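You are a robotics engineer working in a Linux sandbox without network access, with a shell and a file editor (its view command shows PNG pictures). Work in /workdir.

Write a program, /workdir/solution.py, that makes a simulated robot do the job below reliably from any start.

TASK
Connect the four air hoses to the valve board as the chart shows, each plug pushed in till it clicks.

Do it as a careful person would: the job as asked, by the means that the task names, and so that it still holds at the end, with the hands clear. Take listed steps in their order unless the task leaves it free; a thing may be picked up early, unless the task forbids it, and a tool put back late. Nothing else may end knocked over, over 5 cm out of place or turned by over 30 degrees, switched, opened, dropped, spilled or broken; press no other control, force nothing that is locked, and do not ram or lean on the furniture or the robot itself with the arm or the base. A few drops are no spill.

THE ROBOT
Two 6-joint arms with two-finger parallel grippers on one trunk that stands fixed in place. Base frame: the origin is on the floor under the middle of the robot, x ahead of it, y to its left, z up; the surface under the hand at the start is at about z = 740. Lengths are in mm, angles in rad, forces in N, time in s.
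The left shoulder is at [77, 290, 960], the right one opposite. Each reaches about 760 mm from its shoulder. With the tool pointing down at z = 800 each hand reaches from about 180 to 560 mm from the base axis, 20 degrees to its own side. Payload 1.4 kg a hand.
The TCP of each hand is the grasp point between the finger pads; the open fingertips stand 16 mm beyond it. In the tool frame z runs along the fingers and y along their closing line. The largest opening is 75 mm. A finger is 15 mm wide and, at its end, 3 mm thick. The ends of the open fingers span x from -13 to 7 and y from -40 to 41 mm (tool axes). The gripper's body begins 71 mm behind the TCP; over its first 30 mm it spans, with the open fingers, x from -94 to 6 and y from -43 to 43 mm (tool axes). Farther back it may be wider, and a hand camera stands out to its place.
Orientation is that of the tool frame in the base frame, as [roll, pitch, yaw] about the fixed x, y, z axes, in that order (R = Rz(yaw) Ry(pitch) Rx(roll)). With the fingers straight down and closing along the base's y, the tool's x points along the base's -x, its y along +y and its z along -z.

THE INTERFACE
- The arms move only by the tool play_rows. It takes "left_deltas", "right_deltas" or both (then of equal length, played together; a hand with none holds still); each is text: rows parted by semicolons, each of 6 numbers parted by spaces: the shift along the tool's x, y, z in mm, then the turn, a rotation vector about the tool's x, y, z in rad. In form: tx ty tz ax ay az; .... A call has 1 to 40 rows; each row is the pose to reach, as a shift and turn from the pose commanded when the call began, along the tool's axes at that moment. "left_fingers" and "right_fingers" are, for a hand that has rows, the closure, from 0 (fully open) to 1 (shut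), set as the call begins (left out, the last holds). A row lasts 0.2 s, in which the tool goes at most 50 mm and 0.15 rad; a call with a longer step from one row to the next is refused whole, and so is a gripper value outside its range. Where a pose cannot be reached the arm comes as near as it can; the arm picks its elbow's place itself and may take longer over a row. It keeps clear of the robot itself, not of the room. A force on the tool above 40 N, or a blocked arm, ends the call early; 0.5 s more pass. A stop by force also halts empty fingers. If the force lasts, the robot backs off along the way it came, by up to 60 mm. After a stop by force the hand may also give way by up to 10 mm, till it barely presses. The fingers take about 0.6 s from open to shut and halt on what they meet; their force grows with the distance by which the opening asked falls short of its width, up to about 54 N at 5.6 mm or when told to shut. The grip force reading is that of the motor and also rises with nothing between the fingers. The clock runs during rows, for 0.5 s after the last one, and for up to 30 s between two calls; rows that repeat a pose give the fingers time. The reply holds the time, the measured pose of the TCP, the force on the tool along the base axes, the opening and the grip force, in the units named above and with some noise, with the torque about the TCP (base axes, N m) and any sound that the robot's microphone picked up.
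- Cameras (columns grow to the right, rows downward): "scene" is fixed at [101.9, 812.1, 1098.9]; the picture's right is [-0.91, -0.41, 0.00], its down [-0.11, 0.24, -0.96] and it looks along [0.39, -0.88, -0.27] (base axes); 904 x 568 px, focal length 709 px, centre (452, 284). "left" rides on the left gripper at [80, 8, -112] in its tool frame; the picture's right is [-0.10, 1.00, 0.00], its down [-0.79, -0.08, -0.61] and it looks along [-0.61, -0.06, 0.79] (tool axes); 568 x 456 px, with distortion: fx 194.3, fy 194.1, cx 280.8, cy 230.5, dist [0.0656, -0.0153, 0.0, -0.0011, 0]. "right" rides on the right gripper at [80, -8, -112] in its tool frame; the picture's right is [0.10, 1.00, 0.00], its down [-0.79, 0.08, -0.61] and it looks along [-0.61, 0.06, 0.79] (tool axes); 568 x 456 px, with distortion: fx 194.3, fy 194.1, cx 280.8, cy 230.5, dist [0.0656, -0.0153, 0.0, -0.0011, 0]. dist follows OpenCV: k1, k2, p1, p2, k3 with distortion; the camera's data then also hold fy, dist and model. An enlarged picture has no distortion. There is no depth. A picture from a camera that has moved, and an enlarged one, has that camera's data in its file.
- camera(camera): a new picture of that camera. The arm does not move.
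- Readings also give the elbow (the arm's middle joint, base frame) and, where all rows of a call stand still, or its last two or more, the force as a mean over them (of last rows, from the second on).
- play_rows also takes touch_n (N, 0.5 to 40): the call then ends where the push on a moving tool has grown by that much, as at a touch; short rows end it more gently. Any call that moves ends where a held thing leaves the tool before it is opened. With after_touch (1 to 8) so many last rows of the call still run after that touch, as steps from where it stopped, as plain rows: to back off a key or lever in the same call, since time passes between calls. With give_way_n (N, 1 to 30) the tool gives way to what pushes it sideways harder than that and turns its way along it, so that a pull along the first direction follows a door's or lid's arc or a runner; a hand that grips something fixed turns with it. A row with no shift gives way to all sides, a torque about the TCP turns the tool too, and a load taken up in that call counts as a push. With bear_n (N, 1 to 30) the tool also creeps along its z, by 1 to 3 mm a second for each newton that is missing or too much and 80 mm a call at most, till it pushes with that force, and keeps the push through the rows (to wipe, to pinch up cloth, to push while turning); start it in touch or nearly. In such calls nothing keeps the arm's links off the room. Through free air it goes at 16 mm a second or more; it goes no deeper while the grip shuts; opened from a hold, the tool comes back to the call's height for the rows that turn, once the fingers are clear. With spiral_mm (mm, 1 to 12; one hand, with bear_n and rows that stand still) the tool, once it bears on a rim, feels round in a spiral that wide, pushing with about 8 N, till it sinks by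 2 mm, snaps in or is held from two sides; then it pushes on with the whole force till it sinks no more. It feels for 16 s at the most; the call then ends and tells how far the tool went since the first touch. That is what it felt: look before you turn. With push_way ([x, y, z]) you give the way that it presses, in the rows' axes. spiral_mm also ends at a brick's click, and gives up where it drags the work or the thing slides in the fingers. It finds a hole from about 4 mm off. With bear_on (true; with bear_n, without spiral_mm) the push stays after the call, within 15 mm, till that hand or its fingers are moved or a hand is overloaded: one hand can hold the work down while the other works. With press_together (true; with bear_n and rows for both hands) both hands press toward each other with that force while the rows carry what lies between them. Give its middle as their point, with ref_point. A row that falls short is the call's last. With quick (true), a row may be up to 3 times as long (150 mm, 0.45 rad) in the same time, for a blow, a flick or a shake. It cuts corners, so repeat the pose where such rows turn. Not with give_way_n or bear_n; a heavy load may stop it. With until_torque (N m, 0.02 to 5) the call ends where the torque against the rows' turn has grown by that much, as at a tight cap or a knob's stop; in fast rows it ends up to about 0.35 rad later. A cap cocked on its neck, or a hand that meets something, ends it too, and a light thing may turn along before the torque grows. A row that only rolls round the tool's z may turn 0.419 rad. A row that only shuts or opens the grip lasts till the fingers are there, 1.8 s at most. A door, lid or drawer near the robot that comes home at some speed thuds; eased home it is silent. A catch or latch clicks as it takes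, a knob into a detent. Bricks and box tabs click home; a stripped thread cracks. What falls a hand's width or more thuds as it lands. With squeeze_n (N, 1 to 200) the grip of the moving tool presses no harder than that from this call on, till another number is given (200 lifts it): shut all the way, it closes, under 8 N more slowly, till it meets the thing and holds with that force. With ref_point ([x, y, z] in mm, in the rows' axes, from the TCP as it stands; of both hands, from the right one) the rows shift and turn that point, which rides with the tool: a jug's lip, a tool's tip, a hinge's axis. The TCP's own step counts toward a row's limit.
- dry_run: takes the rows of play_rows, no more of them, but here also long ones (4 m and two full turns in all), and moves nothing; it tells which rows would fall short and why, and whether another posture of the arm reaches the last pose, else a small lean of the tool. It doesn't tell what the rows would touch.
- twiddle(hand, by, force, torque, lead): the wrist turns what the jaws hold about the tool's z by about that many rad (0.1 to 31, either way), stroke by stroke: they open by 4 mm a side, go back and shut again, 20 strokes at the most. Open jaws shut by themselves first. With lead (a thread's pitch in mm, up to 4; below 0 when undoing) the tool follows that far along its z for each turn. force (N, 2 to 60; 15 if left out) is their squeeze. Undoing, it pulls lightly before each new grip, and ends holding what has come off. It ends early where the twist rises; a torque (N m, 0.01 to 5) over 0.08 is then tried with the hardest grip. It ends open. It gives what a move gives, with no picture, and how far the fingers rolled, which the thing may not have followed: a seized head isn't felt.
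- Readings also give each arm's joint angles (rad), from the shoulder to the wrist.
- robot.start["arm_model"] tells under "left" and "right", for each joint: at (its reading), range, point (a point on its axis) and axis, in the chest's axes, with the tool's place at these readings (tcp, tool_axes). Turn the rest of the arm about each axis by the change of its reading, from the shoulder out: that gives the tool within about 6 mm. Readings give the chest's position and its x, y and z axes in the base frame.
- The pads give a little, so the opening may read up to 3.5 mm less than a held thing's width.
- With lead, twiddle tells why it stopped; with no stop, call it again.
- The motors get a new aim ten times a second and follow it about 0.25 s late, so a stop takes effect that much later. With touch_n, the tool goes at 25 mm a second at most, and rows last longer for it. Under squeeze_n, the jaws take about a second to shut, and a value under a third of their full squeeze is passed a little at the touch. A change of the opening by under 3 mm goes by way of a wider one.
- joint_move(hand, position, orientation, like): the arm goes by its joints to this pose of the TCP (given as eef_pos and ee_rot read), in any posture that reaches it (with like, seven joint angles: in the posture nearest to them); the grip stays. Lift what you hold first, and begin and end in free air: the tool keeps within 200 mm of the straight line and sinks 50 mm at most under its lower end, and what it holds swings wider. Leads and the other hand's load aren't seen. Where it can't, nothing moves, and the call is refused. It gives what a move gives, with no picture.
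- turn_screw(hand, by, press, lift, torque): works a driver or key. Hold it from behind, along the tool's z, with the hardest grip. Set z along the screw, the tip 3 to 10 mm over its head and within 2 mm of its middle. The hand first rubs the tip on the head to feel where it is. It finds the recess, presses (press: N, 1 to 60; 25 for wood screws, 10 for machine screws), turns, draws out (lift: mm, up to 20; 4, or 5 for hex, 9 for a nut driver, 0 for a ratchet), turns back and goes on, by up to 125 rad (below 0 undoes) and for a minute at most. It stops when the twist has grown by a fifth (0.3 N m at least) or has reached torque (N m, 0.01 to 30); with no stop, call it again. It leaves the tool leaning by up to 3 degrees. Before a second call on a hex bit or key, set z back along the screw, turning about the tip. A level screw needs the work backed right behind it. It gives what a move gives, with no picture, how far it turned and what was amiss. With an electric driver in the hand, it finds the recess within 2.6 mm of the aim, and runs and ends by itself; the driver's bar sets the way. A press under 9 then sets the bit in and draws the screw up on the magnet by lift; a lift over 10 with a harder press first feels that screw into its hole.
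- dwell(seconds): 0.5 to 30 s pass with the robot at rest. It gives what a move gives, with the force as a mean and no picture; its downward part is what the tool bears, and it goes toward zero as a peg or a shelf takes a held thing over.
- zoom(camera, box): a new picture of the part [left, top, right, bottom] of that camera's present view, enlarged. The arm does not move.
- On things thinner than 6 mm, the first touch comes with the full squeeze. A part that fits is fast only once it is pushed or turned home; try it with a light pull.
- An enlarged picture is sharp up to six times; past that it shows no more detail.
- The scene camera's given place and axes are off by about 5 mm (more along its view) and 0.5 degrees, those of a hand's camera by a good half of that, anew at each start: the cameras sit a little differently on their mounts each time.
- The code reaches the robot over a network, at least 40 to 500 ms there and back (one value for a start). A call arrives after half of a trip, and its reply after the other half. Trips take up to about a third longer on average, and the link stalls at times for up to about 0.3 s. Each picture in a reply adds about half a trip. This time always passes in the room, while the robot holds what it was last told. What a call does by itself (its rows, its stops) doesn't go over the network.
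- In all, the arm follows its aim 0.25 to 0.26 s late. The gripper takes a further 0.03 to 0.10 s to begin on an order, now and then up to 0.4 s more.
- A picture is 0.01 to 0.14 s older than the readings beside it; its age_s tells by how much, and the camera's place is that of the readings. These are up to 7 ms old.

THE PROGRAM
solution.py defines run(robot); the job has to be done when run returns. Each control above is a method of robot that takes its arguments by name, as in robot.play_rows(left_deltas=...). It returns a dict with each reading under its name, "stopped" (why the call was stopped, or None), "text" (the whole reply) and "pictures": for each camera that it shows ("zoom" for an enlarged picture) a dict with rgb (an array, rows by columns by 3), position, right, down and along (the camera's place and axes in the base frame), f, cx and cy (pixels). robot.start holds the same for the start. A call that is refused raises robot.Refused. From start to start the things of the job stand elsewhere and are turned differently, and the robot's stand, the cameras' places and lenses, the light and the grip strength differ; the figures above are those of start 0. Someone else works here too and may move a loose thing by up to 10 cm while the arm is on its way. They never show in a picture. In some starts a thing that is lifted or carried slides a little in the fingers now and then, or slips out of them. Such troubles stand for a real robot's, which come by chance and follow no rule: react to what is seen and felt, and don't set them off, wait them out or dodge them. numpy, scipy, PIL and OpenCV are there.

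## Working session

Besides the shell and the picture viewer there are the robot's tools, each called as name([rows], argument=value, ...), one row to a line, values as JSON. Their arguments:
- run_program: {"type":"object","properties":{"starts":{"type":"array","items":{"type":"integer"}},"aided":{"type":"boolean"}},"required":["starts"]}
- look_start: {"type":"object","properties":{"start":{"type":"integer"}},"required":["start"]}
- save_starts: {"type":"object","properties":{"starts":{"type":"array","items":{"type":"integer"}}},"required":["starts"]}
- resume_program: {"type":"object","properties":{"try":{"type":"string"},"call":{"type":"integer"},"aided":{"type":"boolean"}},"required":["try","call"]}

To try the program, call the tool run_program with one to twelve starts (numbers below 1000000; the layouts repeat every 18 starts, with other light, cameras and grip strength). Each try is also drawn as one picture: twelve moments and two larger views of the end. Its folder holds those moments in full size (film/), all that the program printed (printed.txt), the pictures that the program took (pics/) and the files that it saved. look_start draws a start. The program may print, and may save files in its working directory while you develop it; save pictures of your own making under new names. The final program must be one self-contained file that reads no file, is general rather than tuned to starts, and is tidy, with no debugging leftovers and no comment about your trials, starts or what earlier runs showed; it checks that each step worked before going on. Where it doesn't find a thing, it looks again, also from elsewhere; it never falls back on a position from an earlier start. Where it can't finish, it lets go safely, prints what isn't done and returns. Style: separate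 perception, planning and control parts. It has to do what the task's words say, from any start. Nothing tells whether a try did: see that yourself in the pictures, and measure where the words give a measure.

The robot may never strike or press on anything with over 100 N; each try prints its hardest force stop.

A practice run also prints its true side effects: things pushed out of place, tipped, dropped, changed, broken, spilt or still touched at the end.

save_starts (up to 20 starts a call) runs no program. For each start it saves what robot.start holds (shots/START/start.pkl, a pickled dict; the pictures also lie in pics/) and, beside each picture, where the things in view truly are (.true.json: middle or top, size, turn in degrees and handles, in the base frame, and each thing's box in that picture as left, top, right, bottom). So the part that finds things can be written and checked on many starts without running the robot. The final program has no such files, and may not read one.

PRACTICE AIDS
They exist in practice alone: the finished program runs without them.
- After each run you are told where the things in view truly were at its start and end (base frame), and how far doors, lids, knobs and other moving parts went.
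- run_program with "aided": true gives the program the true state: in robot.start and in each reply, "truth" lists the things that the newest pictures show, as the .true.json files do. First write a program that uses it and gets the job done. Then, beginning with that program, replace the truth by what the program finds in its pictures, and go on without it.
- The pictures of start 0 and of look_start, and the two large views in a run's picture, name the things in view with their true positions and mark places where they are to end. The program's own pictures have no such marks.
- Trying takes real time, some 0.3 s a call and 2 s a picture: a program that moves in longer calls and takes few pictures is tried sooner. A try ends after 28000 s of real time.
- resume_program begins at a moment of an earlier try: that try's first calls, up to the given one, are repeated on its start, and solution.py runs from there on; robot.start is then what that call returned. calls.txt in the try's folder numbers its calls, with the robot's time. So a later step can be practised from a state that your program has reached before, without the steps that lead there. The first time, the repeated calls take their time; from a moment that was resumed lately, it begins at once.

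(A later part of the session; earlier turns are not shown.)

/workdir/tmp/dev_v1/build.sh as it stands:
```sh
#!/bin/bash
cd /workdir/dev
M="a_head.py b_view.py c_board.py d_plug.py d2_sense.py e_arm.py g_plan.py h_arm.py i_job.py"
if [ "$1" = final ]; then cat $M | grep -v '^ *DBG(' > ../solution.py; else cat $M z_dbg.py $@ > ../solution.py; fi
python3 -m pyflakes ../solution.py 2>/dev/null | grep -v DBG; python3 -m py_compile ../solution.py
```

```bash
cd /workdir/dev; ls -la; wc -l *.py; cat build.sh; ls /workdir; nproc
```

```text
total 284
drwxr-xr-x 2 agent agent  4096 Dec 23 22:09 .
drwxr-xr-x 9 agent agent  4096 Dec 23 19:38 ..
-rw-r--r-- 1 agent agent  5677 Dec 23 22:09 a_head.py
-rw-r--r-- 1 agent agent  2829 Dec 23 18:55 b_view.py
-rw-r--r-- 1 agent agent  2037 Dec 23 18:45 base.py
-rwxr-xr-x 1 agent agent   346 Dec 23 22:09 build.sh
-rw-r--r-- 1 agent agent  9888 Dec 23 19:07 c_board.py
-rw-r--r-- 1 agent agent  2993 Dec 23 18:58 ctl0.py
-rw-r--r-- 1 agent agent  6827 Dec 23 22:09 d2_sense.py
-rw-r--r-- 1 agent agent  8229 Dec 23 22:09 d_plug.py
-rw-r--r-- 1 agent agent   713 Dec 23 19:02 dbg.py
-rw-r--r-- 1 agent agent  1153 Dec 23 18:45 e1.py
-rw-r--r-- 1 agent agent   988 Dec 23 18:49 e2.py
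-rw-r--r-- 1 agent agent  1574 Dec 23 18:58 e3.py
-rw-r--r-- 1 agent agent  7070 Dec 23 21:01 e_arm.py
-rw-r--r-- 1 agent agent   788 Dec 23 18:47 fit1.py
-rw-r--r-- 1 agent agent   772 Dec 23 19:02 fit2.py
-rw-r--r-- 1 agent agent 15791 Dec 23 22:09 g_plan.py
-rw-r--r-- 1 agent agent  1347 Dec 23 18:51 geo1.py
-rw-r--r-- 1 agent agent  1460 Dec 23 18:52 geo2.py
-rw-r--r-- 1 agent agent  1302 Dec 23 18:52 geo3.py
-rw-r--r-- 1 agent agent   973 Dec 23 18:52 geo4.py
-rw-r--r-- 1 agent agent  1495 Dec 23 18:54 glyph.py
-rw-r--r-- 1 agent agent  8869 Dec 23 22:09 h_arm.py
-rw-r--r-- 1 agent agent  6423 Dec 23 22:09 i_ins.py
-rw-r--r-- 1 agent agent 10370 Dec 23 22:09 i_job.py
-rw-r--r-- 1 agent agent   985 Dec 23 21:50 lay.py
-rw-r--r-- 1 agent agent  2513 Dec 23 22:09 ld.py
-rw-r--r-- 1 agent agent   848 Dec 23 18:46 mont.py
-rw-r--r-- 1 agent agent  3123 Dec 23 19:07 p1.py
-rw-r--r-- 1 agent agent   522 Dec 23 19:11 p2.py
-rw-r--r-- 1 agent agent  3588 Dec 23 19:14 p3.py
-rw-r--r-- 1 agent agent   509 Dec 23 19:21 p4.py
-rw-r--r-- 1 agent agent   727 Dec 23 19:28 p5.py
-rw-r--r-- 1 agent agent  1528 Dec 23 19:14 pc.py
-rw-r--r-- 1 agent agent  1413 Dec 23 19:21 pr.py
-rw-r--r-- 1 agent agent  1141 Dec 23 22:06 r2.py
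-rw-r--r-- 1 agent agent   988 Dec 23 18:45 reach.py
-rw-r--r-- 1 agent agent   910 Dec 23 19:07 rec.py
-rw-r--r-- 1 agent agent   488 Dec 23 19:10 show.py
-rw-r--r-- 1 agent agent  3811 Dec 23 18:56 t_ba.py
-rw-r--r-- 1 agent agent  1742 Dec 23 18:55 t_board.py
-rw-r--r-- 1 agent agent  2092 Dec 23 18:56 t_cal.py
-rw-r--r-- 1 agent agent  1090 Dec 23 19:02 t_plug.py
-rw-r--r-- 1 agent agent   818 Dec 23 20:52 tr.py
-rw-r--r-- 1 agent agent   908 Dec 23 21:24 v1.py
-rw-r--r-- 1 agent agent   776 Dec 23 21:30 v2.py
-rw-r--r-- 1 agent agent  1286 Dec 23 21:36 v3.py
-rw-r--r-- 1 agent agent   511 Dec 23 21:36 v4.py
-rw-r--r-- 1 agent agent  2429 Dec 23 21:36 v5.py
-rw-r--r-- 1 agent agent  1325 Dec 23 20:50 x1.py
-rw-r--r-- 1 agent agent  2538 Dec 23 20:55 x2.py
-rw-r--r-- 1 agent agent  1980 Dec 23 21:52 x3.py
-rw-r--r-- 1 agent agent  1502 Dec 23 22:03 x4.py
-rw-r--r-- 1 agent agent  3012 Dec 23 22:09 z_dbg.py
-rw-r--r-- 1 agent agent  1496 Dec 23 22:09 z_res.py
   147 a_head.py
    77 b_view.py
    43 base.py
   203 c_board.py
    51 ctl0.py
   131 d2_sense.py
   153 d_plug.py
    12 dbg.py
    23 e1.py
    15 e2.py
    29 e3.py
   141 e_arm.py
    17 fit1.py
    13 fit2.py
   291 g_plan.py
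    21 geo1.py
    30 geo2.py
    24 geo3.py
    15 geo4.py
    28 glyph.py
   183 h_arm.py
   138 i_ins.py
   212 i_job.py
    16 lay.py
    37 ld.py
    21 mont.py
    46 p1.py
    11 p2.py
    57 p3.py
     9 p4.py
    11 p5.py
    23 pc.py
    18 pr.py
    17 r2.py
    23 reach.py
    17 rec.py
    11 show.py
    67 t_ba.py
    28 t_board.py
    32 t_cal.py
    21 t_plug.py
    14 tr.py
    13 v1.py
    11 v2.py
    18 v3.py
     8 v4.py
    33 v5.py
    21 x1.py
    35 x2.py
    29 x3.py
    22 x4.py
    51 z_dbg.py
    23 z_res.py
  2740 total
#!/bin/bash
cd /workdir/dev
M="a_head.py b_view.py c_board.py d_plug.py d2_sense.py e_arm.py g_plan.py h_arm.py i_ins.py i_job.py"
if [ "$1" = final ]; then cat $M | grep -v '^ *DBG(' > ../solution.py; else cat $M z_dbg.py $@ > ../solution.py; fi
python3 -m pyflakes ../solution.py 2>/dev/null | grep -v DBG; python3 -m py_compile ../solution.py
__pycache__
dev
pics
runs
shots
solution.py
start0
tmp
2
```

```bash
cd /workdir/dev; cat a_head.py b_view.py c_board.py
```

```text
"""Connect the four air hoses to the valve board as its chart shows.

Everything is worked out in the board's frame: the origin lies on the table under the middle of the row of
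ports, x points into the board, y to the left and z up.  Lengths are in mm, angles in rad, forces in N.
"""
import contextlib
import itertools
from dataclasses import dataclass, field, replace

import cv2
import numpy as np
from scipy import ndimage
from scipy.optimize import least_squares
from scipy.spatial.transform import Rotation

# ======================================================================================================
# The parts and the hand
# ======================================================================================================
HANDS = ("left", "right")
COLOURS = ("red", "yellow", "green", "blue")
TABLE_Z = 740.0

PORT_NAMES = ("C1", "C2", "1A", "1B", "2A", "2B", "L1", "L2")
PORT_Y = np.array([196.0, 144.0, 75.0, 25.0, -25.0, -75.0, -144.0, -196.0])
PORT_Z = 45.0
RING_RADII = (5.0, 9.9)
PLATE_FRONT, PLATE_TOP, PLATE_HALF = -4.0, 8.0, 216.0
BLOCK_TOP = 84.0
BLOCK_SPANS = ((-212.0, -180.0), (-160.0, -128.0), (-98.0, 98.0), (128.0, 160.0), (180.0, 212.0))

# The lettering over the ports: pen strokes of each sign, and for each port the two signs' left ends,
# their base line over the port and their size.
STROKES = {
    "1": ([(1.1, 10), (5, 12.2), (5, 1)], [(1, 1), (8.3, 1)]),
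    "2": ([(1.4, 9.9), (2.5, 11.5), (4.9, 12.1), (7.1, 11.5), (8.1, 9.6), (7, 7.4), (2.5, 3.4), (1.2, 1), (8.4, 1)],),
    "A": ([(1.4, 1), (6.4, 12), (11.5, 1)], [(3.2, 4.1), (9.6, 4.1)]),
    "B": ([(8, 6.8), (10.6, 5.2), (10.7, 2.5), (8.2, 1), (1.3, 1), (1.3, 12), (7.8, 12), (10, 11), (10.1, 9), (8, 6.9),
           (1.3, 6.8)],),
    "C": ([(11.2, 9.9), (9.4, 11.6), (6.6, 12.1), (3.6, 11.3), (1.8, 9), (1.3, 6.5), (1.8, 4), (3.6, 1.7), (6.6, 0.9),
           (9.4, 1.4), (11.3, 3.4)],),
    "L": ([(1.4, 12), (1.4, 1), (9.2, 1)],),
}
LETTERING = ((-11.9, 2.4, 20.6, 1.0), (-11.9, 2.2, 20.6, 1.0), (-11.7, -1.2, 20.7, 1.0), (-11.6, -0.6, 20.6, 1.0),
             (-11.9, -1.2, 20.6, 1.0), (-12.0, -0.5, 20.5, 1.0), (-10.9, 1.6, 20.1, 1.07), (-10.7, 1.0, 20.1, 1.07))
LABEL_RISE, LABEL_FRONT = 27.0, -0.25

# A plug along its own x, from the middle of its coloured body.
BODY_HALF, NUT_END, PIN_END, COLLAR_END = 10.85, 18.3, 31.3, -19.5
HEX_FLAT, HEX_CORNER = 7.25, 8.37
PIN_TIP, SEATED_DEPTH = np.array([PIN_END, 0, 0]), 12.5

# A hose: from plug to plug when straight; from a port to the other plug when drawn out, and when it begins to
# push that plug away; how far a narrow loop stands out from the board.
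HOSE_LENGTH, HOSE_SPAN, HOSE_SLACK, LOOP_REACH = 340.0, 290.0, 240.0, 165.0

# The hand in the tool's frame: for each depth along the fingers, how far a finger reaches along -x and how thick it is.
FINGER_DEPTHS = (-71.0, -54.0, -40.0, -16.0, 0.0, 16.0)
FINGER_FRONTS = (-94.0, -75.0, -48.0, -27.0, -15.0, -4.0)
FINGER_THICKNESS = (29.0, 22.0, 16.0, 6.6, 4.5, 2.5)
FINGER_TIP = np.array([7.0, 0.0, 16.0])
CAMERA_MIDDLE, CAMERA_HALF = np.array([86.0, 0.0, -120.0]), np.array([15.0, 22.0, 15.0])
FULL_GAP = 75.0
STAND_FRONT, STAND_TOP = 197.0, 818.0  # base frame: the camera's middle keeps before or above the robot's own stand


# ======================================================================================================
# Geometry
# ======================================================================================================
def turn(vector):
    return cv2.Rodrigues(np.asarray(vector, float))[0]


def turn_of(matrix):
    return Rotation.from_matrix(matrix).as_rotvec()


def apply(matrix, vector):
    return (matrix @ vector[..., None])[..., 0]


def unit(vector):
    return vector / np.linalg.norm(vector)


def wrap(angle):
    return (angle + np.pi) % (2 * np.pi) - np.pi


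@dataclass
class Pose:
    """A rigid frame, or a row of them: its origin p and its axes, the columns of R."""
    p: np.ndarray
    R: np.ndarray

    def __matmul__(self, other):
        return Pose(self.p + apply(self.R, other.p), self.R @ other.R)

    def __call__(self, points):
        return np.asarray(points, float) @ np.swapaxes(self.R, -1, -2) + self.p

    def __getitem__(self, index):
        return Pose(self.p[index], self.R[index])

    def inverse(self):
        back = np.swapaxes(self.R, -1, -2)
        return Pose(-apply(back, self.p), back)

    def moved(self, shift):
        return Pose(self.p + shift, self.R)

    def changed(self, step):
        """Shifted by step[:3] and turned about its origin by step[3:], both along the outer axes."""
        return Pose(self.p + step[:3], turn(step[3:]) @ self.R)

    def step_to(self, other):
        return np.concatenate([other.p - self.p, turn_of(other.R @ np.swapaxes(self.R, -1, -2))], -1)

    @property
    def heading(self):
        return np.arctan2(self.R[..., 1, 0], self.R[..., 0, 0])

    def levelled(self):
        return flat_pose(*self.p, self.heading)


def stack(poses):
    return Pose(np.array([pose.p for pose in poses]), np.array([pose.R for pose in poses]))


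def flat_pose(x, y, z, heading):
    return Pose(np.array([x, y, z], float), turn([0, 0, heading]))


def port_point(port):
    return np.array([0.0, PORT_Y[port], PORT_Z])


def plug_at_port(port, depth):
    """A plug in line with a port, its pin's tip `depth` beyond the mouth."""
    return flat_pose(depth - PIN_END, PORT_Y[port], PORT_Z, 0)


def tool_pose(point, heading, lean):
    """Fingers down with the camera behind them, their tips swung forward, towards `heading`, by `lean`."""
    return Pose(np.array(point, float), turn([0, 0, heading]) @ turn([0, np.pi - lean, 0]))


# ======================================================================================================
# Perception: pictures
# ======================================================================================================
@dataclass
class View:
    """A picture without distortion and the pose of its camera (x right, y down, z ahead)."""
    rgb: np.ndarray
    camera: Pose
    f: float
    centre: np.ndarray

    def seen_from(self, camera):
        return View(self.rgb, camera, self.f, self.centre)

    def pixels(self, points):
        local = (np.asarray(points, float) - self.camera.p) @ self.camera.R
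        depth = np.where(local[..., 2:] > 1.0, local[..., 2:], 1e-3)
        return local[..., :2] / depth * self.f + self.centre

    def rays(self, pixels):
        flat = (np.asarray(pixels, float) - self.centre) / self.f
        return np.concatenate([flat, np.ones_like(flat[..., :1])], -1) @ self.camera.R.T

    def on_plane(self, pixels, axis, level):
        rays = self.rays(pixels)
        return self.camera.p + rays * ((level - self.camera.p[axis]) / rays[..., axis:axis + 1])

    def shows(self, pixels, margin=1.0):
        size = np.array(self.rgb.shape[1::-1]) - 1
        return ((pixels >= margin) & (pixels <= size - margin)).all(-1)


def sample(image, pixels, outside=0.0):
    pixels = np.clip(pixels, -1e4, 1e4).astype(np.float32)
    return cv2.remap(image, pixels[..., 0], pixels[..., 1], cv2.INTER_LINEAR, borderValue=(outside,) * 4)


def goldness(rgb):
    rgb = rgb.astype(np.float32)
    return (0.5 * (rgb[..., 0] + rgb[..., 1]) - rgb[..., 2]) / (rgb.sum(-1) + 30)


def brightness(rgb):
    return np.log(rgb.astype(np.float32).mean(-1) + 20)


def peak_offset(before, at, after):
    """Where, between three samples, the parabola through them has its top."""
    bend = np.minimum(before - 2 * at + after, -1e-9)
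    return np.clip(0.5 * (before - after) / bend, -1, 1)


def fit(residuals, start, prior_mean, prior_weight, steps, scale=1.5, rounds=8):
    """Robust Gauss-Newton with a Gaussian prior; `residuals` are in standard deviations.

    Returns the solution, its information matrix and its residuals.
    """
    x = np.array(start, float)
    for _ in range(rounds):
        r = residuals(x)
        jacobian = np.stack([(residuals(x + step) - r) / step.sum() for step in np.diag(steps)], 1)
        weighted = jacobian.T / (1 + (r / scale) ** 2)
        information = weighted @ jacobian + prior_weight
        change = -np.linalg.solve(information, weighted @ r + prior_weight @ (x - prior_mean))
        x += change
        if np.all(np.abs(change) < steps):
            break
    return x, information, residuals(x)


def prior(*sigmas):
    return np.diag(1 / np.square(np.hstack(sigmas)))


POSE_STEPS = np.array([1e-2, 1e-2, 1e-2, 1e-4, 1e-4, 1e-4])


# ======================================================================================================
# Perception: the camera's pose from the board
# ======================================================================================================
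@dataclass
class Mark:
    """A flat pattern on the board's face."""
    port: int
    ring: bool
    point: np.ndarray
    pattern: np.ndarray


MARK_SCALE = 2.5


def draw_mark(width, height, paint):
    fine = 8
    canvas = np.zeros((int(height * MARK_SCALE) * fine, int(width * MARK_SCALE) * fine), np.uint8)
    scale = MARK_SCALE * fine

    def place(points):
        return np.rint(np.array(points) * [scale, -scale] + (np.array(canvas.shape[::-1]) - 1) / 2).astype(np.int32)

    paint(canvas, place, scale)
    small = cv2.resize(canvas, None, fx=1 / fine, fy=1 / fine, interpolation=cv2.INTER_AREA)
    return cv2.GaussianBlur(small.astype(np.float32) / 255, (0, 0), 0.9)


def board_marks():
    def ring(canvas, place, scale):
        across, up = np.meshgrid(*(np.arange(n) - (n - 1) / 2 for n in canvas.shape[::-1]))
        radius = np.hypot(across, up) / scale
        canvas[(radius > RING_RADII[0]) & (radius < RING_RADII[1])] = 255

    def label(port):
        def paint(canvas, place, scale):
            *lefts, base, size = LETTERING[port]
            canvas[:] = 255
            for sign, left in zip(PORT_NAMES[port], lefts):
                lines = [place(np.array(line) * size + [left, base - LABEL_RISE]) for line in STROKES[sign]]
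                cv2.polylines(canvas, lines, False, 0, int(2.4 * size * scale))
        return paint

    marks = []
    for port, y in enumerate(PORT_Y):
        marks.append(Mark(port, True, np.array([0, y, PORT_Z]), draw_mark(25, 25, ring)))
        marks.append(Mark(port, False, np.array([LABEL_FRONT, y, PORT_Z + LABEL_RISE]), draw_mark(28, 17, label(port))))
    return marks


MARKS = board_marks()


def face_grid(point, shape, margin):
    """Points of the board's face around `point`, as a picture of `shape` with `margin` more pixels all round."""
    down, across = (np.arange(-margin, n + margin) - (n - 1) / 2 for n in shape)
    y, z = np.meshgrid(point[1] - across / MARK_SCALE, point[2] - down / MARK_SCALE)
    return np.stack([np.full_like(y, point[0]), y, z], -1)


def mark_scores(view, layers, mark, reach):
    """How well the mark matches when shifted over the face by up to `reach`; None if it is out of the picture."""
    margin = int(reach * MARK_SCALE)
    pixels = view.pixels(face_grid(mark.point, mark.pattern.shape, margin))
    shown = view.shows(pixels)
    if not (shown[margin:-margin, margin:-margin].all() if reach < 6 else shown.mean() > 0.3):
        return None
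    layer = layers[mark.ring]
    patch = sample(layer, pixels, float(layer.mean()))
    patch += np.resize(np.float32([0.004, -0.004, 0.0]), patch.shape)
    return cv2.matchTemplate(patch, mark.pattern, cv2.TM_CCOEFF_NORMED)


def best_shift(scores):
    """The best score and its shift on the face, as a vector of the board's frame."""
    row, column = np.unravel_index(scores[1:-1, 1:-1].argmax(), np.array(scores.shape) - 2)
    around = scores[row:row + 3, column:column + 3]
    middle = (scores.shape[0] - 3) / 2
    shift = np.array([0, middle - column - peak_offset(*around[1]), middle - row - peak_offset(*around[:, 1])])
    return (around[1, 1] if around[1, 1] >= around.max() else 0.0), shift / MARK_SCALE


def match_marks(view, layers, marks, reach, least):
    found = []
    for mark in marks:
        scores = mark_scores(view, layers, mark, reach)
        if scores is not None:
            score, shift = best_shift(scores)
            if score > least:
                found.append((mark, view.pixels(mark.point + shift)))
    return found


def match_edges(view, light, reach):
    """Points of the dark plate's foot and of the blocks' feet, with the pixels where these edges are seen."""
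    along = np.arange(-206.0, 207.0, 8.0)
    on_block = [y for y in along if any(low + 5 < y < high - 5 for low, high in BLOCK_SPANS)]
    points = np.array([(PLATE_FRONT, y, -0.5) for y in along] + [(0.0, y, PLATE_TOP) for y in on_block])
    sign = np.r_[-np.ones(len(along)), np.ones(len(on_block))]
    rise = np.arange(-reach - 1, reach + 1.01, 0.25)
    pixels = view.pixels(points[:, None] + rise[:, None] * [0, 0, 1])
    profile = ndimage.gaussian_filter1d(np.exp(sample(light, pixels)), 1.5, axis=1)
    slope = (profile[:, 2:] - profile[:, :-2]) * sign[:, None]
    rows, top = np.arange(len(points)), slope[:, 1:-1].argmax(1) + 1
    bright, dark = (profile[rows, np.clip(top + 1 + side * 6 * sign.astype(int), 0, len(rise) - 1)] for side in (1, -1))
    good = view.shows(pixels).all(1) & (bright > 1.5 * dark) & (top > 2) & (top < len(rise) - 5)
    seen = rise[top + 1] + 0.25 * peak_offset(slope[rows, top - 1], slope[rows, top], slope[rows, top + 1])
    return points[good], view.pixels(points + seen[:, None] * [0, 0, 1])[good]


def solve_camera(view, guess, spread, found, edges=None):
    """The camera pose that explains the matches best, held loosely to `guess`."""
    points, pixels = np.array([mark.point for mark, _ in found]), np.array([pixel for _, pixel in found])
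    noise = 0.15 + 0.1 * view.f / np.linalg.norm(points - view.camera.p, axis=1, keepdims=True)

    def residuals(step):
        trial = view.seen_from(guess.changed(step))
        errors = ((trial.pixels(points) - pixels) / noise).ravel()
        if edges is None or not len(edges[0]):
            return errors
        rays = trial.rays(edges[1])
        height = trial.camera.p[2] + rays[:, 2] * (edges[0][:, 0] - trial.camera.p[0]) / rays[:, 0]
        return np.r_[errors, (height - edges[0][:, 2]) / 0.6]

    weight = prior([spread[0]] * 3, [spread[1]] * 3)
    step = fit(residuals, guess.step_to(view.camera), np.zeros(6), weight, POSE_STEPS, 12.0, 4)[0]
    step, information, errors = fit(residuals, step, np.zeros(6), weight, POSE_STEPS)
    agree = np.abs(errors[:2 * len(found)]).reshape(-1, 2).max(1) < 4
    return view.seen_from(guess.changed(step)), information - weight, [f for f, ok in zip(found, agree) if ok]


@dataclass
class Fix:
    """A view whose camera was placed by the board's marks."""
    view: View
    information: np.ndarray
    marks: list


def track_board(view, spread=(8.0, 0.04), plugged=(), reach=24.0):
    """Correct a view's camera pose, which is good to about `spread`, by the board; None if too little shows."""
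    layers = {True: goldness(view.rgb), False: brightness(view.rgb)}
    marks = [mark for mark in MARKS if not (mark.ring and mark.port in plugged)]
    guess = view.camera
    maps = [scores for scores in (mark_scores(view, layers, mark, reach) for mark in marks) if scores is not None]
    if len(maps) < 3:
        return None
    votes = sum(cv2.blur(cv2.dilate(np.clip(scores - 0.45, 0, 1), np.ones((9, 9))), (7, 7)) for scores in maps)
    view = view.seen_from(guess.moved(-best_shift(votes)[1]))
    for window, least, with_edges in ((5.5, 0.68, False), (4.0, 0.68, True), (2.0, 0.75, True)):
        found = match_marks(view, layers, marks, window, least)
        if len(found) < 3:
            return None
        edges = match_edges(view, layers[False], window) if with_edges else None
        view, information, found = solve_camera(view, guess, spread, found, edges)
    ports = {mark.port for mark, _ in found}
    if len(found) < 3 or len(ports) < 2 or sum(not mark.ring for mark, _ in found) < 2:
        return None
    return Fix(view, information, found)


def ring_pixels(rgb):
    """The middles of all golden rings in a picture."""
    gold = cv2.GaussianBlur(goldness(rgb), (0, 0), 0.7)
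    middles = []
    for level in np.arange(0.06, 0.26, 0.02):
        outlines, tree = cv2.findContours((gold > level).astype(np.uint8), cv2.RETR_CCOMP, cv2.CHAIN_APPROX_NONE)
        for outline, (_, _, child, parent) in zip(outlines, [] if tree is None else tree[0]):
            if parent >= 0 or child < 0 or len(outline) < 24:
                continue
            middle, (short, long), _ = cv2.fitEllipse(outline)
            oval = abs(cv2.contourArea(outline) / (np.pi * short * long / 4 + 1e-9) - 1) < 0.06 and short > 0.4 * long
            if oval and all(np.hypot(*np.subtract(middle, other)) > 6 for other in middles):
                middles.append(middle)
    return np.array(middles).reshape(-1, 2)


def find_board(view):
    """Place a camera by the board from nothing but its height over the table and its rough tilt."""
    pixels = ring_pixels(view.rgb)
    pixels = pixels[view.rays(pixels)[:, 2] < -0.05]
    spots = view.on_plane(pixels, 2, PORT_Z) @ [1, 1j, 0]
    guesses = []
    for (i, j), (a, b) in itertools.product(itertools.permutations(range(len(spots)), 2),
                                            itertools.combinations(range(len(PORT_Y)), 2)):
        scale = (spots[i] - spots[j]) / (1j * (PORT_Y[a] - PORT_Y[b]))
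        if b - a < 3 or not 0.65 < abs(scale) < 1.6 or abs(np.angle(scale)) > 1.0:
            continue
        origin = spots[i] - scale * 1j * PORT_Y[a]
        gaps = np.abs((origin + scale * 1j * PORT_Y)[:, None] - spots) / abs(scale)
        hits = gaps.min(1) < 10
        if hits.sum() >= 4:
            guesses.append((gaps.min(1)[hits].mean() / 10 - hits.sum(), origin, scale, hits, gaps.argmin(1)))
    for _, origin, scale, hits, nearest in sorted(guesses, key=lambda guess: guess[0])[:6]:
        camera = flat_pose(origin.real, origin.imag, 0, np.angle(scale)).inverse() @ view.camera
        found = [(MARKS[2 * port], pixels[nearest[port]]) for port in np.flatnonzero(hits)]
        rough = solve_camera(view.seen_from(camera), camera, (40.0, 0.05), found)[0]
        fix = track_board(rough, (20.0, 0.08), reach=8.0)
        if fix is not None and len(fix.marks) >= 9:
            return fix
    return None
```

```bash
cd /workdir/dev; cat d_plug.py d2_sense.py e_arm.py
```

```text
# ======================================================================================================
# Perception: plugs and hoses
# ======================================================================================================
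def table_tint(view):
    """The table's colour in this picture, scaled to a mean of one."""
    x, y = np.meshgrid(np.arange(-190.0, -30.0, 4.0), np.arange(-220.0, 220.0, 4.0))
    pixels = view.pixels(np.stack([x, y, np.zeros_like(x)], -1))
    colours = sample(view.rgb, pixels)[view.shows(pixels)].astype(float)
    tint = np.median(colours[colours.sum(1) >= np.median(colours.sum(1))], axis=0)
    return tint / tint.mean()


class Colours:
    """How strongly each pixel shows each hose colour, with the table taken as grey."""

    def __init__(self, rgb, tint):
        balanced = cv2.GaussianBlur(rgb.astype(np.float32), (0, 0), 0.7) / tint.astype(np.float32)
        r, g, b = np.moveaxis(balanced, -1, 0)
        self.light = balanced.mean(-1)
        self.strength = {"red": r - np.maximum(g, b), "green": g - np.maximum(r, b), "blue": b - r,
                         "yellow": np.minimum(r, g) - b}
        top = balanced.max(-1) + 12
        self.black = top < 12 + 0.3 * np.percentile(self.light, 80)
        self.mask = {"red": self.strength["red"] > 0.38 * top,
                     "green": (self.strength["green"] > 0.14 * top) & (g - r > 0.3 * top),
                     "blue": (self.strength["blue"] > 0.38 * top) & (b > 1.1 * g),
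                     "yellow": (self.strength["yellow"] > 0.33 * top) & (r > 0.95 * g)}


HEXAGON = HEX_CORNER * np.array([[0, np.cos(a), np.sin(a)] for a in np.radians(np.arange(0, 360, 60))])
FACE_NORMALS = (HEXAGON + np.roll(HEXAGON, -1, 0)) / (2 * HEX_FLAT)


def body_edges(eye):
    """Points on the edges of a plug's coloured body that show from `eye` (both in the plug's frame).

    Returns the points, the edges' directions, a point of a face inside each, and whether it is an outline.
    """
    back, front = HEXAGON - [BODY_HALF, 0, 0], HEXAGON + [BODY_HALF, 0, 0]
    side_shows, back_shows = FACE_NORMALS @ eye > HEX_FLAT + 0.03 * np.linalg.norm(eye), eye[0] < -BODY_HALF - 5
    edges = []
    for i in range(6):
        j, face = (i + 1) % 6, FACE_NORMALS[i] * HEX_FLAT
        if side_shows[i]:
            edges.append((front[i], front[j], face, True))
        if side_shows[i] or back_shows:
            edges.append((back[i], back[j], face if side_shows[i] else [-BODY_HALF, 0, 0], side_shows[i] != back_shows))
        if side_shows[i] or side_shows[j]:
            edges.append((back[j], front[j], FACE_NORMALS[i if side_shows[i] else j] * HEX_FLAT,
                          side_shows[i] != side_shows[j]))
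    rows = [(a + (b - a) * t, unit(b - a), inside, outline) for a, b, inside, outline in edges
            for t in np.linspace(0.16, 0.84, 8 if abs(b - a)[0] > 1 else 5)]
    return tuple(np.array(column) for column in zip(*rows))


def match_body(view, colours, colour, plug, reach, creases):
    """Where the picture shows the edges of a plug that lies within `reach` of the pose `plug`."""
    points, ways, insides, outline = body_edges(plug.inverse()(view.camera.p))
    pixels = view.pixels(plug(points))
    along = view.pixels(plug(points + ways)) - pixels
    normals = along[:, ::-1] * [1, -1] / np.linalg.norm(along, axis=1, keepdims=True)
    normals *= np.sign(((pixels - view.pixels(plug(insides))) * normals).sum(1, keepdims=True))
    scale = view.f / np.linalg.norm(plug.p - view.camera.p)
    side = int(np.clip(np.rint(0.9 * scale), 3, 6)) * 2
    offsets = 0.5 * np.arange(-side - int(2 * reach * scale) - 2, side + int(2 * reach * scale) + 3)
    lines = pixels[:, None] + offsets[:, None] * normals[:, None]
    rows, inner = np.arange(len(points)), slice(side, -side)
    strength, light, mask = (ndimage.gaussian_filter1d(sample(layer, lines), 1.2, axis=1) for layer in
                             (colours.strength[colour], np.log(colours.light + 10), colours.mask[colour] * np.float32(1)))
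    before, after = mask[:, :-2 * side], mask[:, 2 * side:]
    slope = np.where(outline[:, None], -np.gradient(strength, axis=1), np.abs(np.gradient(light, axis=1)))[:, inner]
    border = (before > 0.6) & (strength[:, 2 * side:] < 0.6 * strength[:, :-2 * side])
    fits = np.where(outline[:, None], border, creases & (before > 0.6) & (after > 0.6) & (slope > 0.008))
    top = np.where(fits, slope, 0)[:, 1:-1].argmax(1) + 1
    good = (fits[rows, top] & (slope[rows, top] >= np.maximum(slope[rows, top - 1], slope[rows, top + 1]))
            & view.shows(pixels, 4))
    offset = offsets[inner][top] + 0.5 * peak_offset(slope[rows, top - 1], slope[rows, top], slope[rows, top + 1])
    seen = pixels + offset[:, None] * normals
    return points[good], seen[good], normals[good], outline[good], outline.sum()


def fit_plug(view, colours, colour, guess, spread, start=None, crease_reach=1.5):
    """Fit the coloured body to the picture; `spread` holds the guess's sigmas along and about its own axes.

    Returns the plug's pose and the share of its outline that the picture bears out.
    """
    def posed(step):
        return guess @ Pose(step[:3], turn([0, *step[4:]]) @ turn([step[3], 0, 0]))

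    step = np.zeros(6) if start is None else start
    noise = 0.3 + 0.1 * view.f / np.linalg.norm(guess.p - view.camera.p)
    share = 0.0
    for reach in (3.0, 2.0, 1.2, 0.8):
        points, seen, normals, outline, count = match_body(view, colours, colour, posed(step), reach, reach < crease_reach)
        if outline.sum() < 10:
            return guess, 0.0
        step, _, errors = fit(lambda s: ((view.pixels(posed(s)(points)) - seen) * normals).sum(1) / noise, step,
                              np.zeros(6), 3 * prior(spread), POSE_STEPS, max(1.5, 2.5 * reach), 5)
        share = (np.abs(errors[outline]) < 2).sum() / count
    return posed(step), share


def plug_likeness(view, mask, plugs):
    """How well the coloured pixels fit each of the poses: body and collar coloured, nut and flanks not."""
    body = np.array([(x, y, 0) for x in (-7, 0, 7) for y in (-5, 0, 5)])
    collar = np.array([(-15, 0, 0), (-18, 0, 0), (-22, 0, 0), (-26, 0, 0)])
    nut = np.array([(19, -4, 0), (19, 4, 0), (24, 0, 0), (29, 0, 0)])
    flanks = np.array([(x, side * y, 0) for x, y in ((-21, 7), (-25, 7), (-4, 14), (5, 14)) for side in (-1, 1)])
    points = np.concatenate([body, collar, nut, flanks])
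    weights = np.concatenate([np.full(len(part), weight / len(part)) for part, weight in
                              ((body, 0.5), (collar, 0.5), (nut, -0.5), (flanks, -0.6))])
    pixels = view.pixels(np.array([plug(points) for plug in plugs]))
    return sample(mask.astype(np.float32), pixels) @ weights


@dataclass
class Plug:
    colour: str
    pose: Pose
    quality: float


def table_grid(low, high, step, z):
    x, y = np.meshgrid(np.arange(low[0], high[0], step), np.arange(low[1], high[1], step), indexing="ij")
    return np.stack([x, y, np.full_like(x, z)], -1)


LYING_SPREAD = (6.0, 6.0, 1.0, 0.15, 0.08, 0.4)


def lying_plugs(view, colours, colour, low, high, spread=LYING_SPREAD):
    """The plugs of a colour that lie on the table between the corners `low` and `high`, the surest first."""
    grid = table_grid(low, high, 1.0, HEX_FLAT)
    mask = colours.mask[colour]
    depth = cv2.distanceTransform(sample(mask.astype(np.uint8), view.pixels(grid)), cv2.DIST_L2, 5)
    blobs, count = ndimage.label(depth > 5.0)
    plugs = []
    for blob in range(1, count + 1):
        spots = grid[blobs == blob]
        if len(spots) > 900:
            continue
        tries = [flat_pose(*(spots.mean(0) + [dx, dy, 0]), heading) for dx in (-3, 0, 3) for dy in (-3, 0, 3)
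                 for heading in np.radians(np.arange(0, 360, 7.5))]
        likeness = plug_likeness(view, mask, tries)
        if likeness.max() < 0.55:
            continue
        pose, share = fit_plug(view, colours, colour, tries[likeness.argmax()], spread)
        likeness = plug_likeness(view, mask, [pose])[0]
        if share > 0.4 and likeness > 0.55:
            plugs.append(Plug(colour, pose, share * likeness))
    return sorted(plugs, key=lambda plug: -plug.quality)


def seated_silhouette(view, port):
    return silhouette(view, plug_at_port(port, SEATED_DEPTH))


def silhouette(view, plug):
    """The pixels that a plug's body and collar cover, with a little room round them."""
    corners = np.concatenate([1.25 * HEXAGON + [x, 0, 0] for x in (-BODY_HALF - 2, NUT_END)] +
                             [0.7 * HEXAGON + [COLLAR_END - 2, 0, 0]])
    pixels = np.clip(view.pixels(plug(corners)), -5000, 5000).astype(np.int32)
    return cv2.fillConvexPoly(np.zeros(view.rgb.shape[:2], np.uint8), cv2.convexHull(pixels), 1) > 0


@dataclass
class Sight:
    view: View
    colours: Colours


@dataclass
class Table:
    """What a round of pictures shows of the table."""
    sights: list
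    plugs: list = field(default_factory=list)

    def cluttered(self, points, plug):
        """Which points lie in something coloured other than `plug`: all pictures that show them have to agree."""
        points = np.reshape(points, (-1, 1, 3))
        points = np.pad(points, ((0, -len(points) % 64), (0, 0), (0, 0)), "edge").reshape(-1, 64, 3), len(points)
        points, count = points
        agreed, seen = np.ones((len(COLOURS), *points.shape[:2]), bool), np.zeros(points.shape[:2], bool)
        for sight in self.sights:
            view, pixels = sight.view, sight.view.pixels(points)
            hidden = silhouette(view, plug.pose) | sight.colours.black
            shown = view.shows(pixels) & (sample(hidden.astype(np.uint8), pixels) == 0)
            room = 2 * int(1.2 * view.f / np.linalg.norm(plug.pose.p - view.camera.p) + 0.5) + 1
            for row, colour in enumerate(COLOURS):
                mask = cv2.dilate(sight.colours.mask[colour].astype(np.uint8), np.ones((room, room), np.uint8))
                agreed[row] &= ~shown | (sample(mask, pixels) > 0)
            seen |= shown
        return (agreed.any(0) & seen).ravel()[:count]


TABLE_CORNERS = ((-265.0, -420.0), (40.0, 460.0))


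def find_plugs(sights, colour, seated, count):
    """The `count` surest loose plugs of a colour, from all pictures together."""
    found = []
    for sight in sights:
        for plug in lying_plugs(sight.view, sight.colours, colour, *TABLE_CORNERS):
            at_port = sight.view.on_plane(sight.view.pixels(plug.pose.p), 2, PORT_Z)
            taken = any(np.linalg.norm(at_port - plug_at_port(port, SEATED_DEPTH).p) < 14 for port in seated)
            on_board = plug.pose.p[0] > PLATE_FRONT and plug.pose.p[1] < PLATE_HALF
            if not taken and not on_board:
                found.append(plug)
    plugs = []
    for plug in sorted(found, key=lambda plug: -plug.quality):
        same = [other for other in plugs if np.linalg.norm(other.pose.p - plug.pose.p) < 14]
        if same:
            same[0].quality += plug.quality
        else:
            plugs.append(plug)
    return sorted(plugs, key=lambda plug: -plug.quality)[:count]


def refit_plug(sight, colour, guess, spread, starts=((0,) * 6,), crease_reach=1.5):
    """The best fit of a plug from several starts about `guess`, with the share of its outline that was found."""
    fits = [fit_plug(sight.view, sight.colours, colour, guess, spread, np.array(start, float), crease_reach)
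            for start in starts]
    return Plug(colour, *max(fits, key=lambda result: result[1]))


def locate_port(view, port):
    """Where the picture shows a port's mouth, from the edge of its golden ring; None if too little of it shows."""
    gold, blue = goldness(view.rgb), view.rgb[..., 2].astype(np.float32)
    angles = np.radians(np.arange(-20, 201, 4))
    spokes = np.stack([np.zeros_like(angles), np.cos(angles), np.sin(angles)], 1)
    middle, rows = port_point(port), np.arange(len(angles))
    for reach in (5.0, 2.5, 1.0):
        radii = RING_RADII[1] + np.arange(-reach - 1, reach + 1.01, 0.1)
        pixels = view.pixels(middle + spokes[:, None] * radii[:, None])
        golds, blues = (ndimage.gaussian_filter1d(sample(layer, pixels), 2, axis=1) for layer in (gold, blue))
        rim = (golds[:, :-20] > 0.12) & (golds[:, 20:] < 0.5 * golds[:, :-20]) & (blues[:, 20:] > 1.5 * blues[:, :-20])
        drop = np.where(rim, golds[:, 8:-12] - golds[:, 12:-8], 0)[:, ::-1]
        strong = (drop >= ndimage.maximum_filter1d(drop, 15, axis=1)) & (drop > 0.5 * drop.max(1, keepdims=True))
        good = strong.any(1) & view.shows(pixels).all(1)
        if good.sum() < 14:
            return None
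        edge = (middle + spokes * radii[10:-10][::-1][strong.argmax(1), None])[good]
        shift, _, errors = fit(lambda s: (np.linalg.norm(edge - middle - [0, *s], axis=1) - RING_RADII[1]) / 0.15,
                               np.zeros(2), np.zeros(2), prior([4.0, 4.0]), POSE_STEPS[:2], 2 * reach)
        middle = middle + [0, *shift]
    return middle if (np.abs(errors) < 2).sum() >= 14 else None


# ======================================================================================================
# Perception: the chart
# ======================================================================================================
def chart_dots(view, colours):
    """The chart's black dots as (pixel, colour of the line that hangs from it), in the upright picture."""
    light = colours.light[::-1, ::-1]
    masks = np.array([colours.mask[colour][::-1, ::-1] for colour in COLOURS])
    dark = (light < 0.5 * cv2.morphologyEx(light, cv2.MORPH_CLOSE, np.ones((31, 31), np.uint8))) & ~masks.any(0)
    depth = cv2.distanceTransform(dark.astype(np.uint8), cv2.DIST_L2, 5)
    blobs, count = ndimage.label((depth > 2.7) & (depth >= 0.8 * ndimage.maximum_filter(depth, 9)))
    dots = []
    for blob, box in enumerate(ndimage.find_objects(blobs), 1):
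        rows, columns = np.nonzero(blobs[box] == blob)
        row, column = int(box[0].start + rows.mean()), int(box[1].start + columns.mean())
        radius = depth[box].max()
        below = masks[:, row + int(1.3 * radius):row + int(4 * radius), max(column - int(radius), 0):column + int(radius) + 1]
        if np.ptp(rows) < 2 * radius and np.ptp(columns) < 2 * radius and below.size:
            lengths = below.any(2).mean(1)
            if lengths.max() > 0.6:
                dots.append((np.array([column, row]), COLOURS[lengths.argmax()]))
    return dots


def read_chart(view, colours):
    """The hose colour for each port, from the chart's row of dots, which runs as the ports do; None if unclear."""
    dots = sorted(chart_dots(view, colours), key=lambda dot: dot[0][0])
    for (first, _), (last, _) in itertools.combinations(dots, 2):
        if last[0] - first[0] < 100:
            continue
        across = unit((last - first)[::-1] * [1.0, -1.0])
        row = [colour for pixel, colour in dots if abs((pixel - first) @ across) < 4]
        if sorted(row) == sorted(COLOURS * 2):
            return row
    return None


# ======================================================================================================
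# The arm's model
# ======================================================================================================
JOINTS = [0, 1, 3, 4, 5, 6]
ELBOW, WRIST_YAW = 2, 4
STIFFNESS = np.array([80.0, 80.0, 80.0, 10.0, 10.0, 10.0]) * 1000
FRICTION = np.array([7.8, 7.0, 16.0, 14.0, 12.0, 11.5]) / 1000
FRICTION_UNDER_LOAD = np.array([0, 1.8, 0, 0, 0, 0]) / 1000
FRICTION_BIAS = np.array([-0.5, -2.5, -3.5, 0, 0, 0]) / 1000
LEVER = np.array([1, 1, 1, 200, 200, 200.0])


def read_pose(readings, hand):
    return Pose(np.array(readings[hand + "_eef_pos"], float),
                Rotation.from_euler("xyz", readings[hand + "_ee_rot"]).as_matrix())


def frame(position, axes):
    return Pose(np.array(position, float), Rotation.from_matrix(np.array(axes, float).T).as_matrix())


def camera_pose(picture):
    return frame(picture["position"], [picture["right"], picture["down"], picture["along"]])


class Chain:
    """One arm's joints as the robot describes them, in the base frame."""

    def __init__(self, start, hand):
        model, chest = start["arm_model"][hand], frame(start["chest position"], start["chest axes"])
        self.zero, self.limits = np.array(model["at"])[JOINTS], np.array(model["range"])[JOINTS]
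        self.points = chest(np.array(model["point"])[JOINTS])
        self.axes = np.array([unit(chest.R @ axis) for axis in np.array(model["axis"])[JOINTS]])
        self.skews = np.cross(np.eye(3), self.axes[:, None])
        self.tool_at_zero = chest @ frame(model["tcp"], model["tool_axes"])

    def links(self, q):
        """The tool's pose, and each joint's axis and a point on it; q may hold many postures."""
        angles = (q - self.zero)[..., None, None]
        turns = np.eye(3) + np.sin(angles) * self.skews + (1 - np.cos(angles)) * (self.skews @ self.skews)
        shifts = self.points - apply(turns, self.points)
        poses = list(itertools.accumulate((Pose(shifts[..., i, :], turns[..., i, :, :]) for i in range(6)),
                                          Pose.__matmul__))
        R, p = np.stack([pose.R for pose in poses], -3), np.stack([pose.p for pose in poses], -2)
        return poses[-1] @ self.tool_at_zero, apply(R, self.axes), apply(R, self.points) + p

    def tool(self, q):
        return self.links(q)[0]

    def jacobian(self, q, point=(0, 0, 0)):
        tool, axes, points = self.links(q)
        return np.vstack([np.cross(axes, tool(point) - points).T, axes.T])

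    def gravity(self, q):
        """The weight's torque at each joint in N m, from rough masses of the links."""
        tool, axes, points = self.links(q)
        centres = np.stack([points[..., 0, :], points[..., 1:3, :].mean(-2), points[..., 2:4, :].mean(-2),
                            points[..., 4, :], points[..., 5, :], tool([-35.0, 0, -95])], -2)
        carried = np.triu(np.ones((6, 6))) * [0, 1.4, 1.0, 0.45, 0.4, 0.7]
        moments = carried @ centres - carried.sum(1, keepdims=True) * points
        return (axes * np.cross(moments, [0, 0, -9.81e-3])).sum(-1)

    def solve(self, pose, q, low=-np.inf, high=np.inf):
        """The posture near q and within the bounds that comes nearest to `pose`, and by how many mm it misses."""
        q = np.broadcast_to(q, pose.p.shape[:-1] + (6,))
        for _ in range(25):
            tool, axes, points = self.links(q)
            miss = tool.step_to(pose) * LEVER
            slopes = np.concatenate([np.cross(axes, tool.p[..., None, :] - points), axes], -1) * LEVER
            normal = slopes @ np.swapaxes(slopes, -1, -2) + 30 * np.eye(6)
            change = np.linalg.solve(normal, apply(slopes, miss)[..., None])[..., 0]
            change *= np.minimum(1, 0.5 / (np.abs(change).max(-1, keepdims=True) + 1e-9))
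            before, q = q, np.clip(q + change, low, high)
            if np.abs(q - before).max() < 1e-4:
                break
        return q, np.linalg.norm(miss, axis=-1)

    def friction(self, q):
        """By how much each joint stays behind its aim after moving down, and after moving up."""
        band = FRICTION + FRICTION_UNDER_LOAD * np.abs(self.gravity(q))
        return np.array([-band, band]) + FRICTION_BIAS


class Calibration:
    """Where the tool and its camera truly are in the board's frame at given joint readings.

    It is learnt from pictures of the board: the joints' offsets, their sag and backlash under the arm's weight,
    the camera's seat and the board's place.
    """
    OFFSET, SAG, LASH, SEAT, BOARD = (slice(i, i + 6) for i in range(0, 30, 6))
    MEAN = np.r_[np.zeros(24), 475.0, 0.0, TABLE_Z, np.zeros(3)]
    SIGMA = np.r_[0.015, 0.015, 0.015, 0.05, 0.05, 0.05, 1e-4, 0.002, 0.002, 0.01, 0.01, 0.01, 1e-4, 1e-3, 1e-3,
                  0.004, 0.004, 0.004, 2.5, 2.5, 4.0, 0.006, 0.006, 0.006, 100, 100, 6, 0.01, 0.01, 0.3]
    SCATTER = np.array([0.35, 0.35, 0.35, 0.002, 0.002, 0.002])

    def __init__(self, chain, mount):
        self.chain, self.mount = chain, mount
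        self.values = self.MEAN.copy()
        self.sightings = []

    def joints(self, q, values, torque=None):
        torque = self.chain.gravity(q) if torque is None else torque
        return q + values[self.OFFSET] + values[self.SAG] * torque + values[self.LASH] * np.tanh(torque / 0.1)

    def board(self, values=None):
        place = (self.values if values is None else values)[self.BOARD]
        return Pose(place[:3], turn(place[3:]))

    def seat(self, values=None):
        error = (self.values if values is None else values)[self.SEAT]
        return self.mount @ Pose(error[:3], turn(error[3:]))

    def tool(self, q):
        return self.board().inverse() @ self.chain.tool(self.joints(q, self.values))

    def camera(self, q):
        return self.tool(q) @ self.seat()

    def solve(self, pose, q, margin=0.035):
        """The joint readings near q that bring the tool nearest to `pose`, and by how many mm it misses."""
        low, high = self.chain.limits.T + [[margin], [-margin]]
        for _ in range(2):
            error = self.joints(q, self.values) - q
            true, miss = self.chain.solve(self.board() @ pose, q + error, low + error, high + error)
            q = true - error
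        return q, miss

    def learn(self, q, fix):
        spread = np.linalg.inv(fix.information + prior([300.0] * 3, [1.0] * 3)) + np.diag(self.SCATTER ** 2)
        self.sightings.append((q, fix.view.camera.p, fix.view.camera.R, np.linalg.cholesky(np.linalg.inv(spread)).T))
        q, p, R, weights = (np.array(column) for column in zip(*self.sightings))
        torque = self.chain.gravity(q)

        def residuals(values):
            cameras = self.board(values).inverse() @ self.chain.tool(self.joints(q, values, torque)) @ self.seat(values)
            return apply(weights, Pose(p, R).step_to(cameras)).ravel()

        for scale in ((1e3, 3.0) if len(q) < 6 else (3.0,)):
            self.values = fit(residuals, self.values, self.MEAN, prior(self.SIGMA), self.SIGMA * 2e-3, scale, 6)[0]
```

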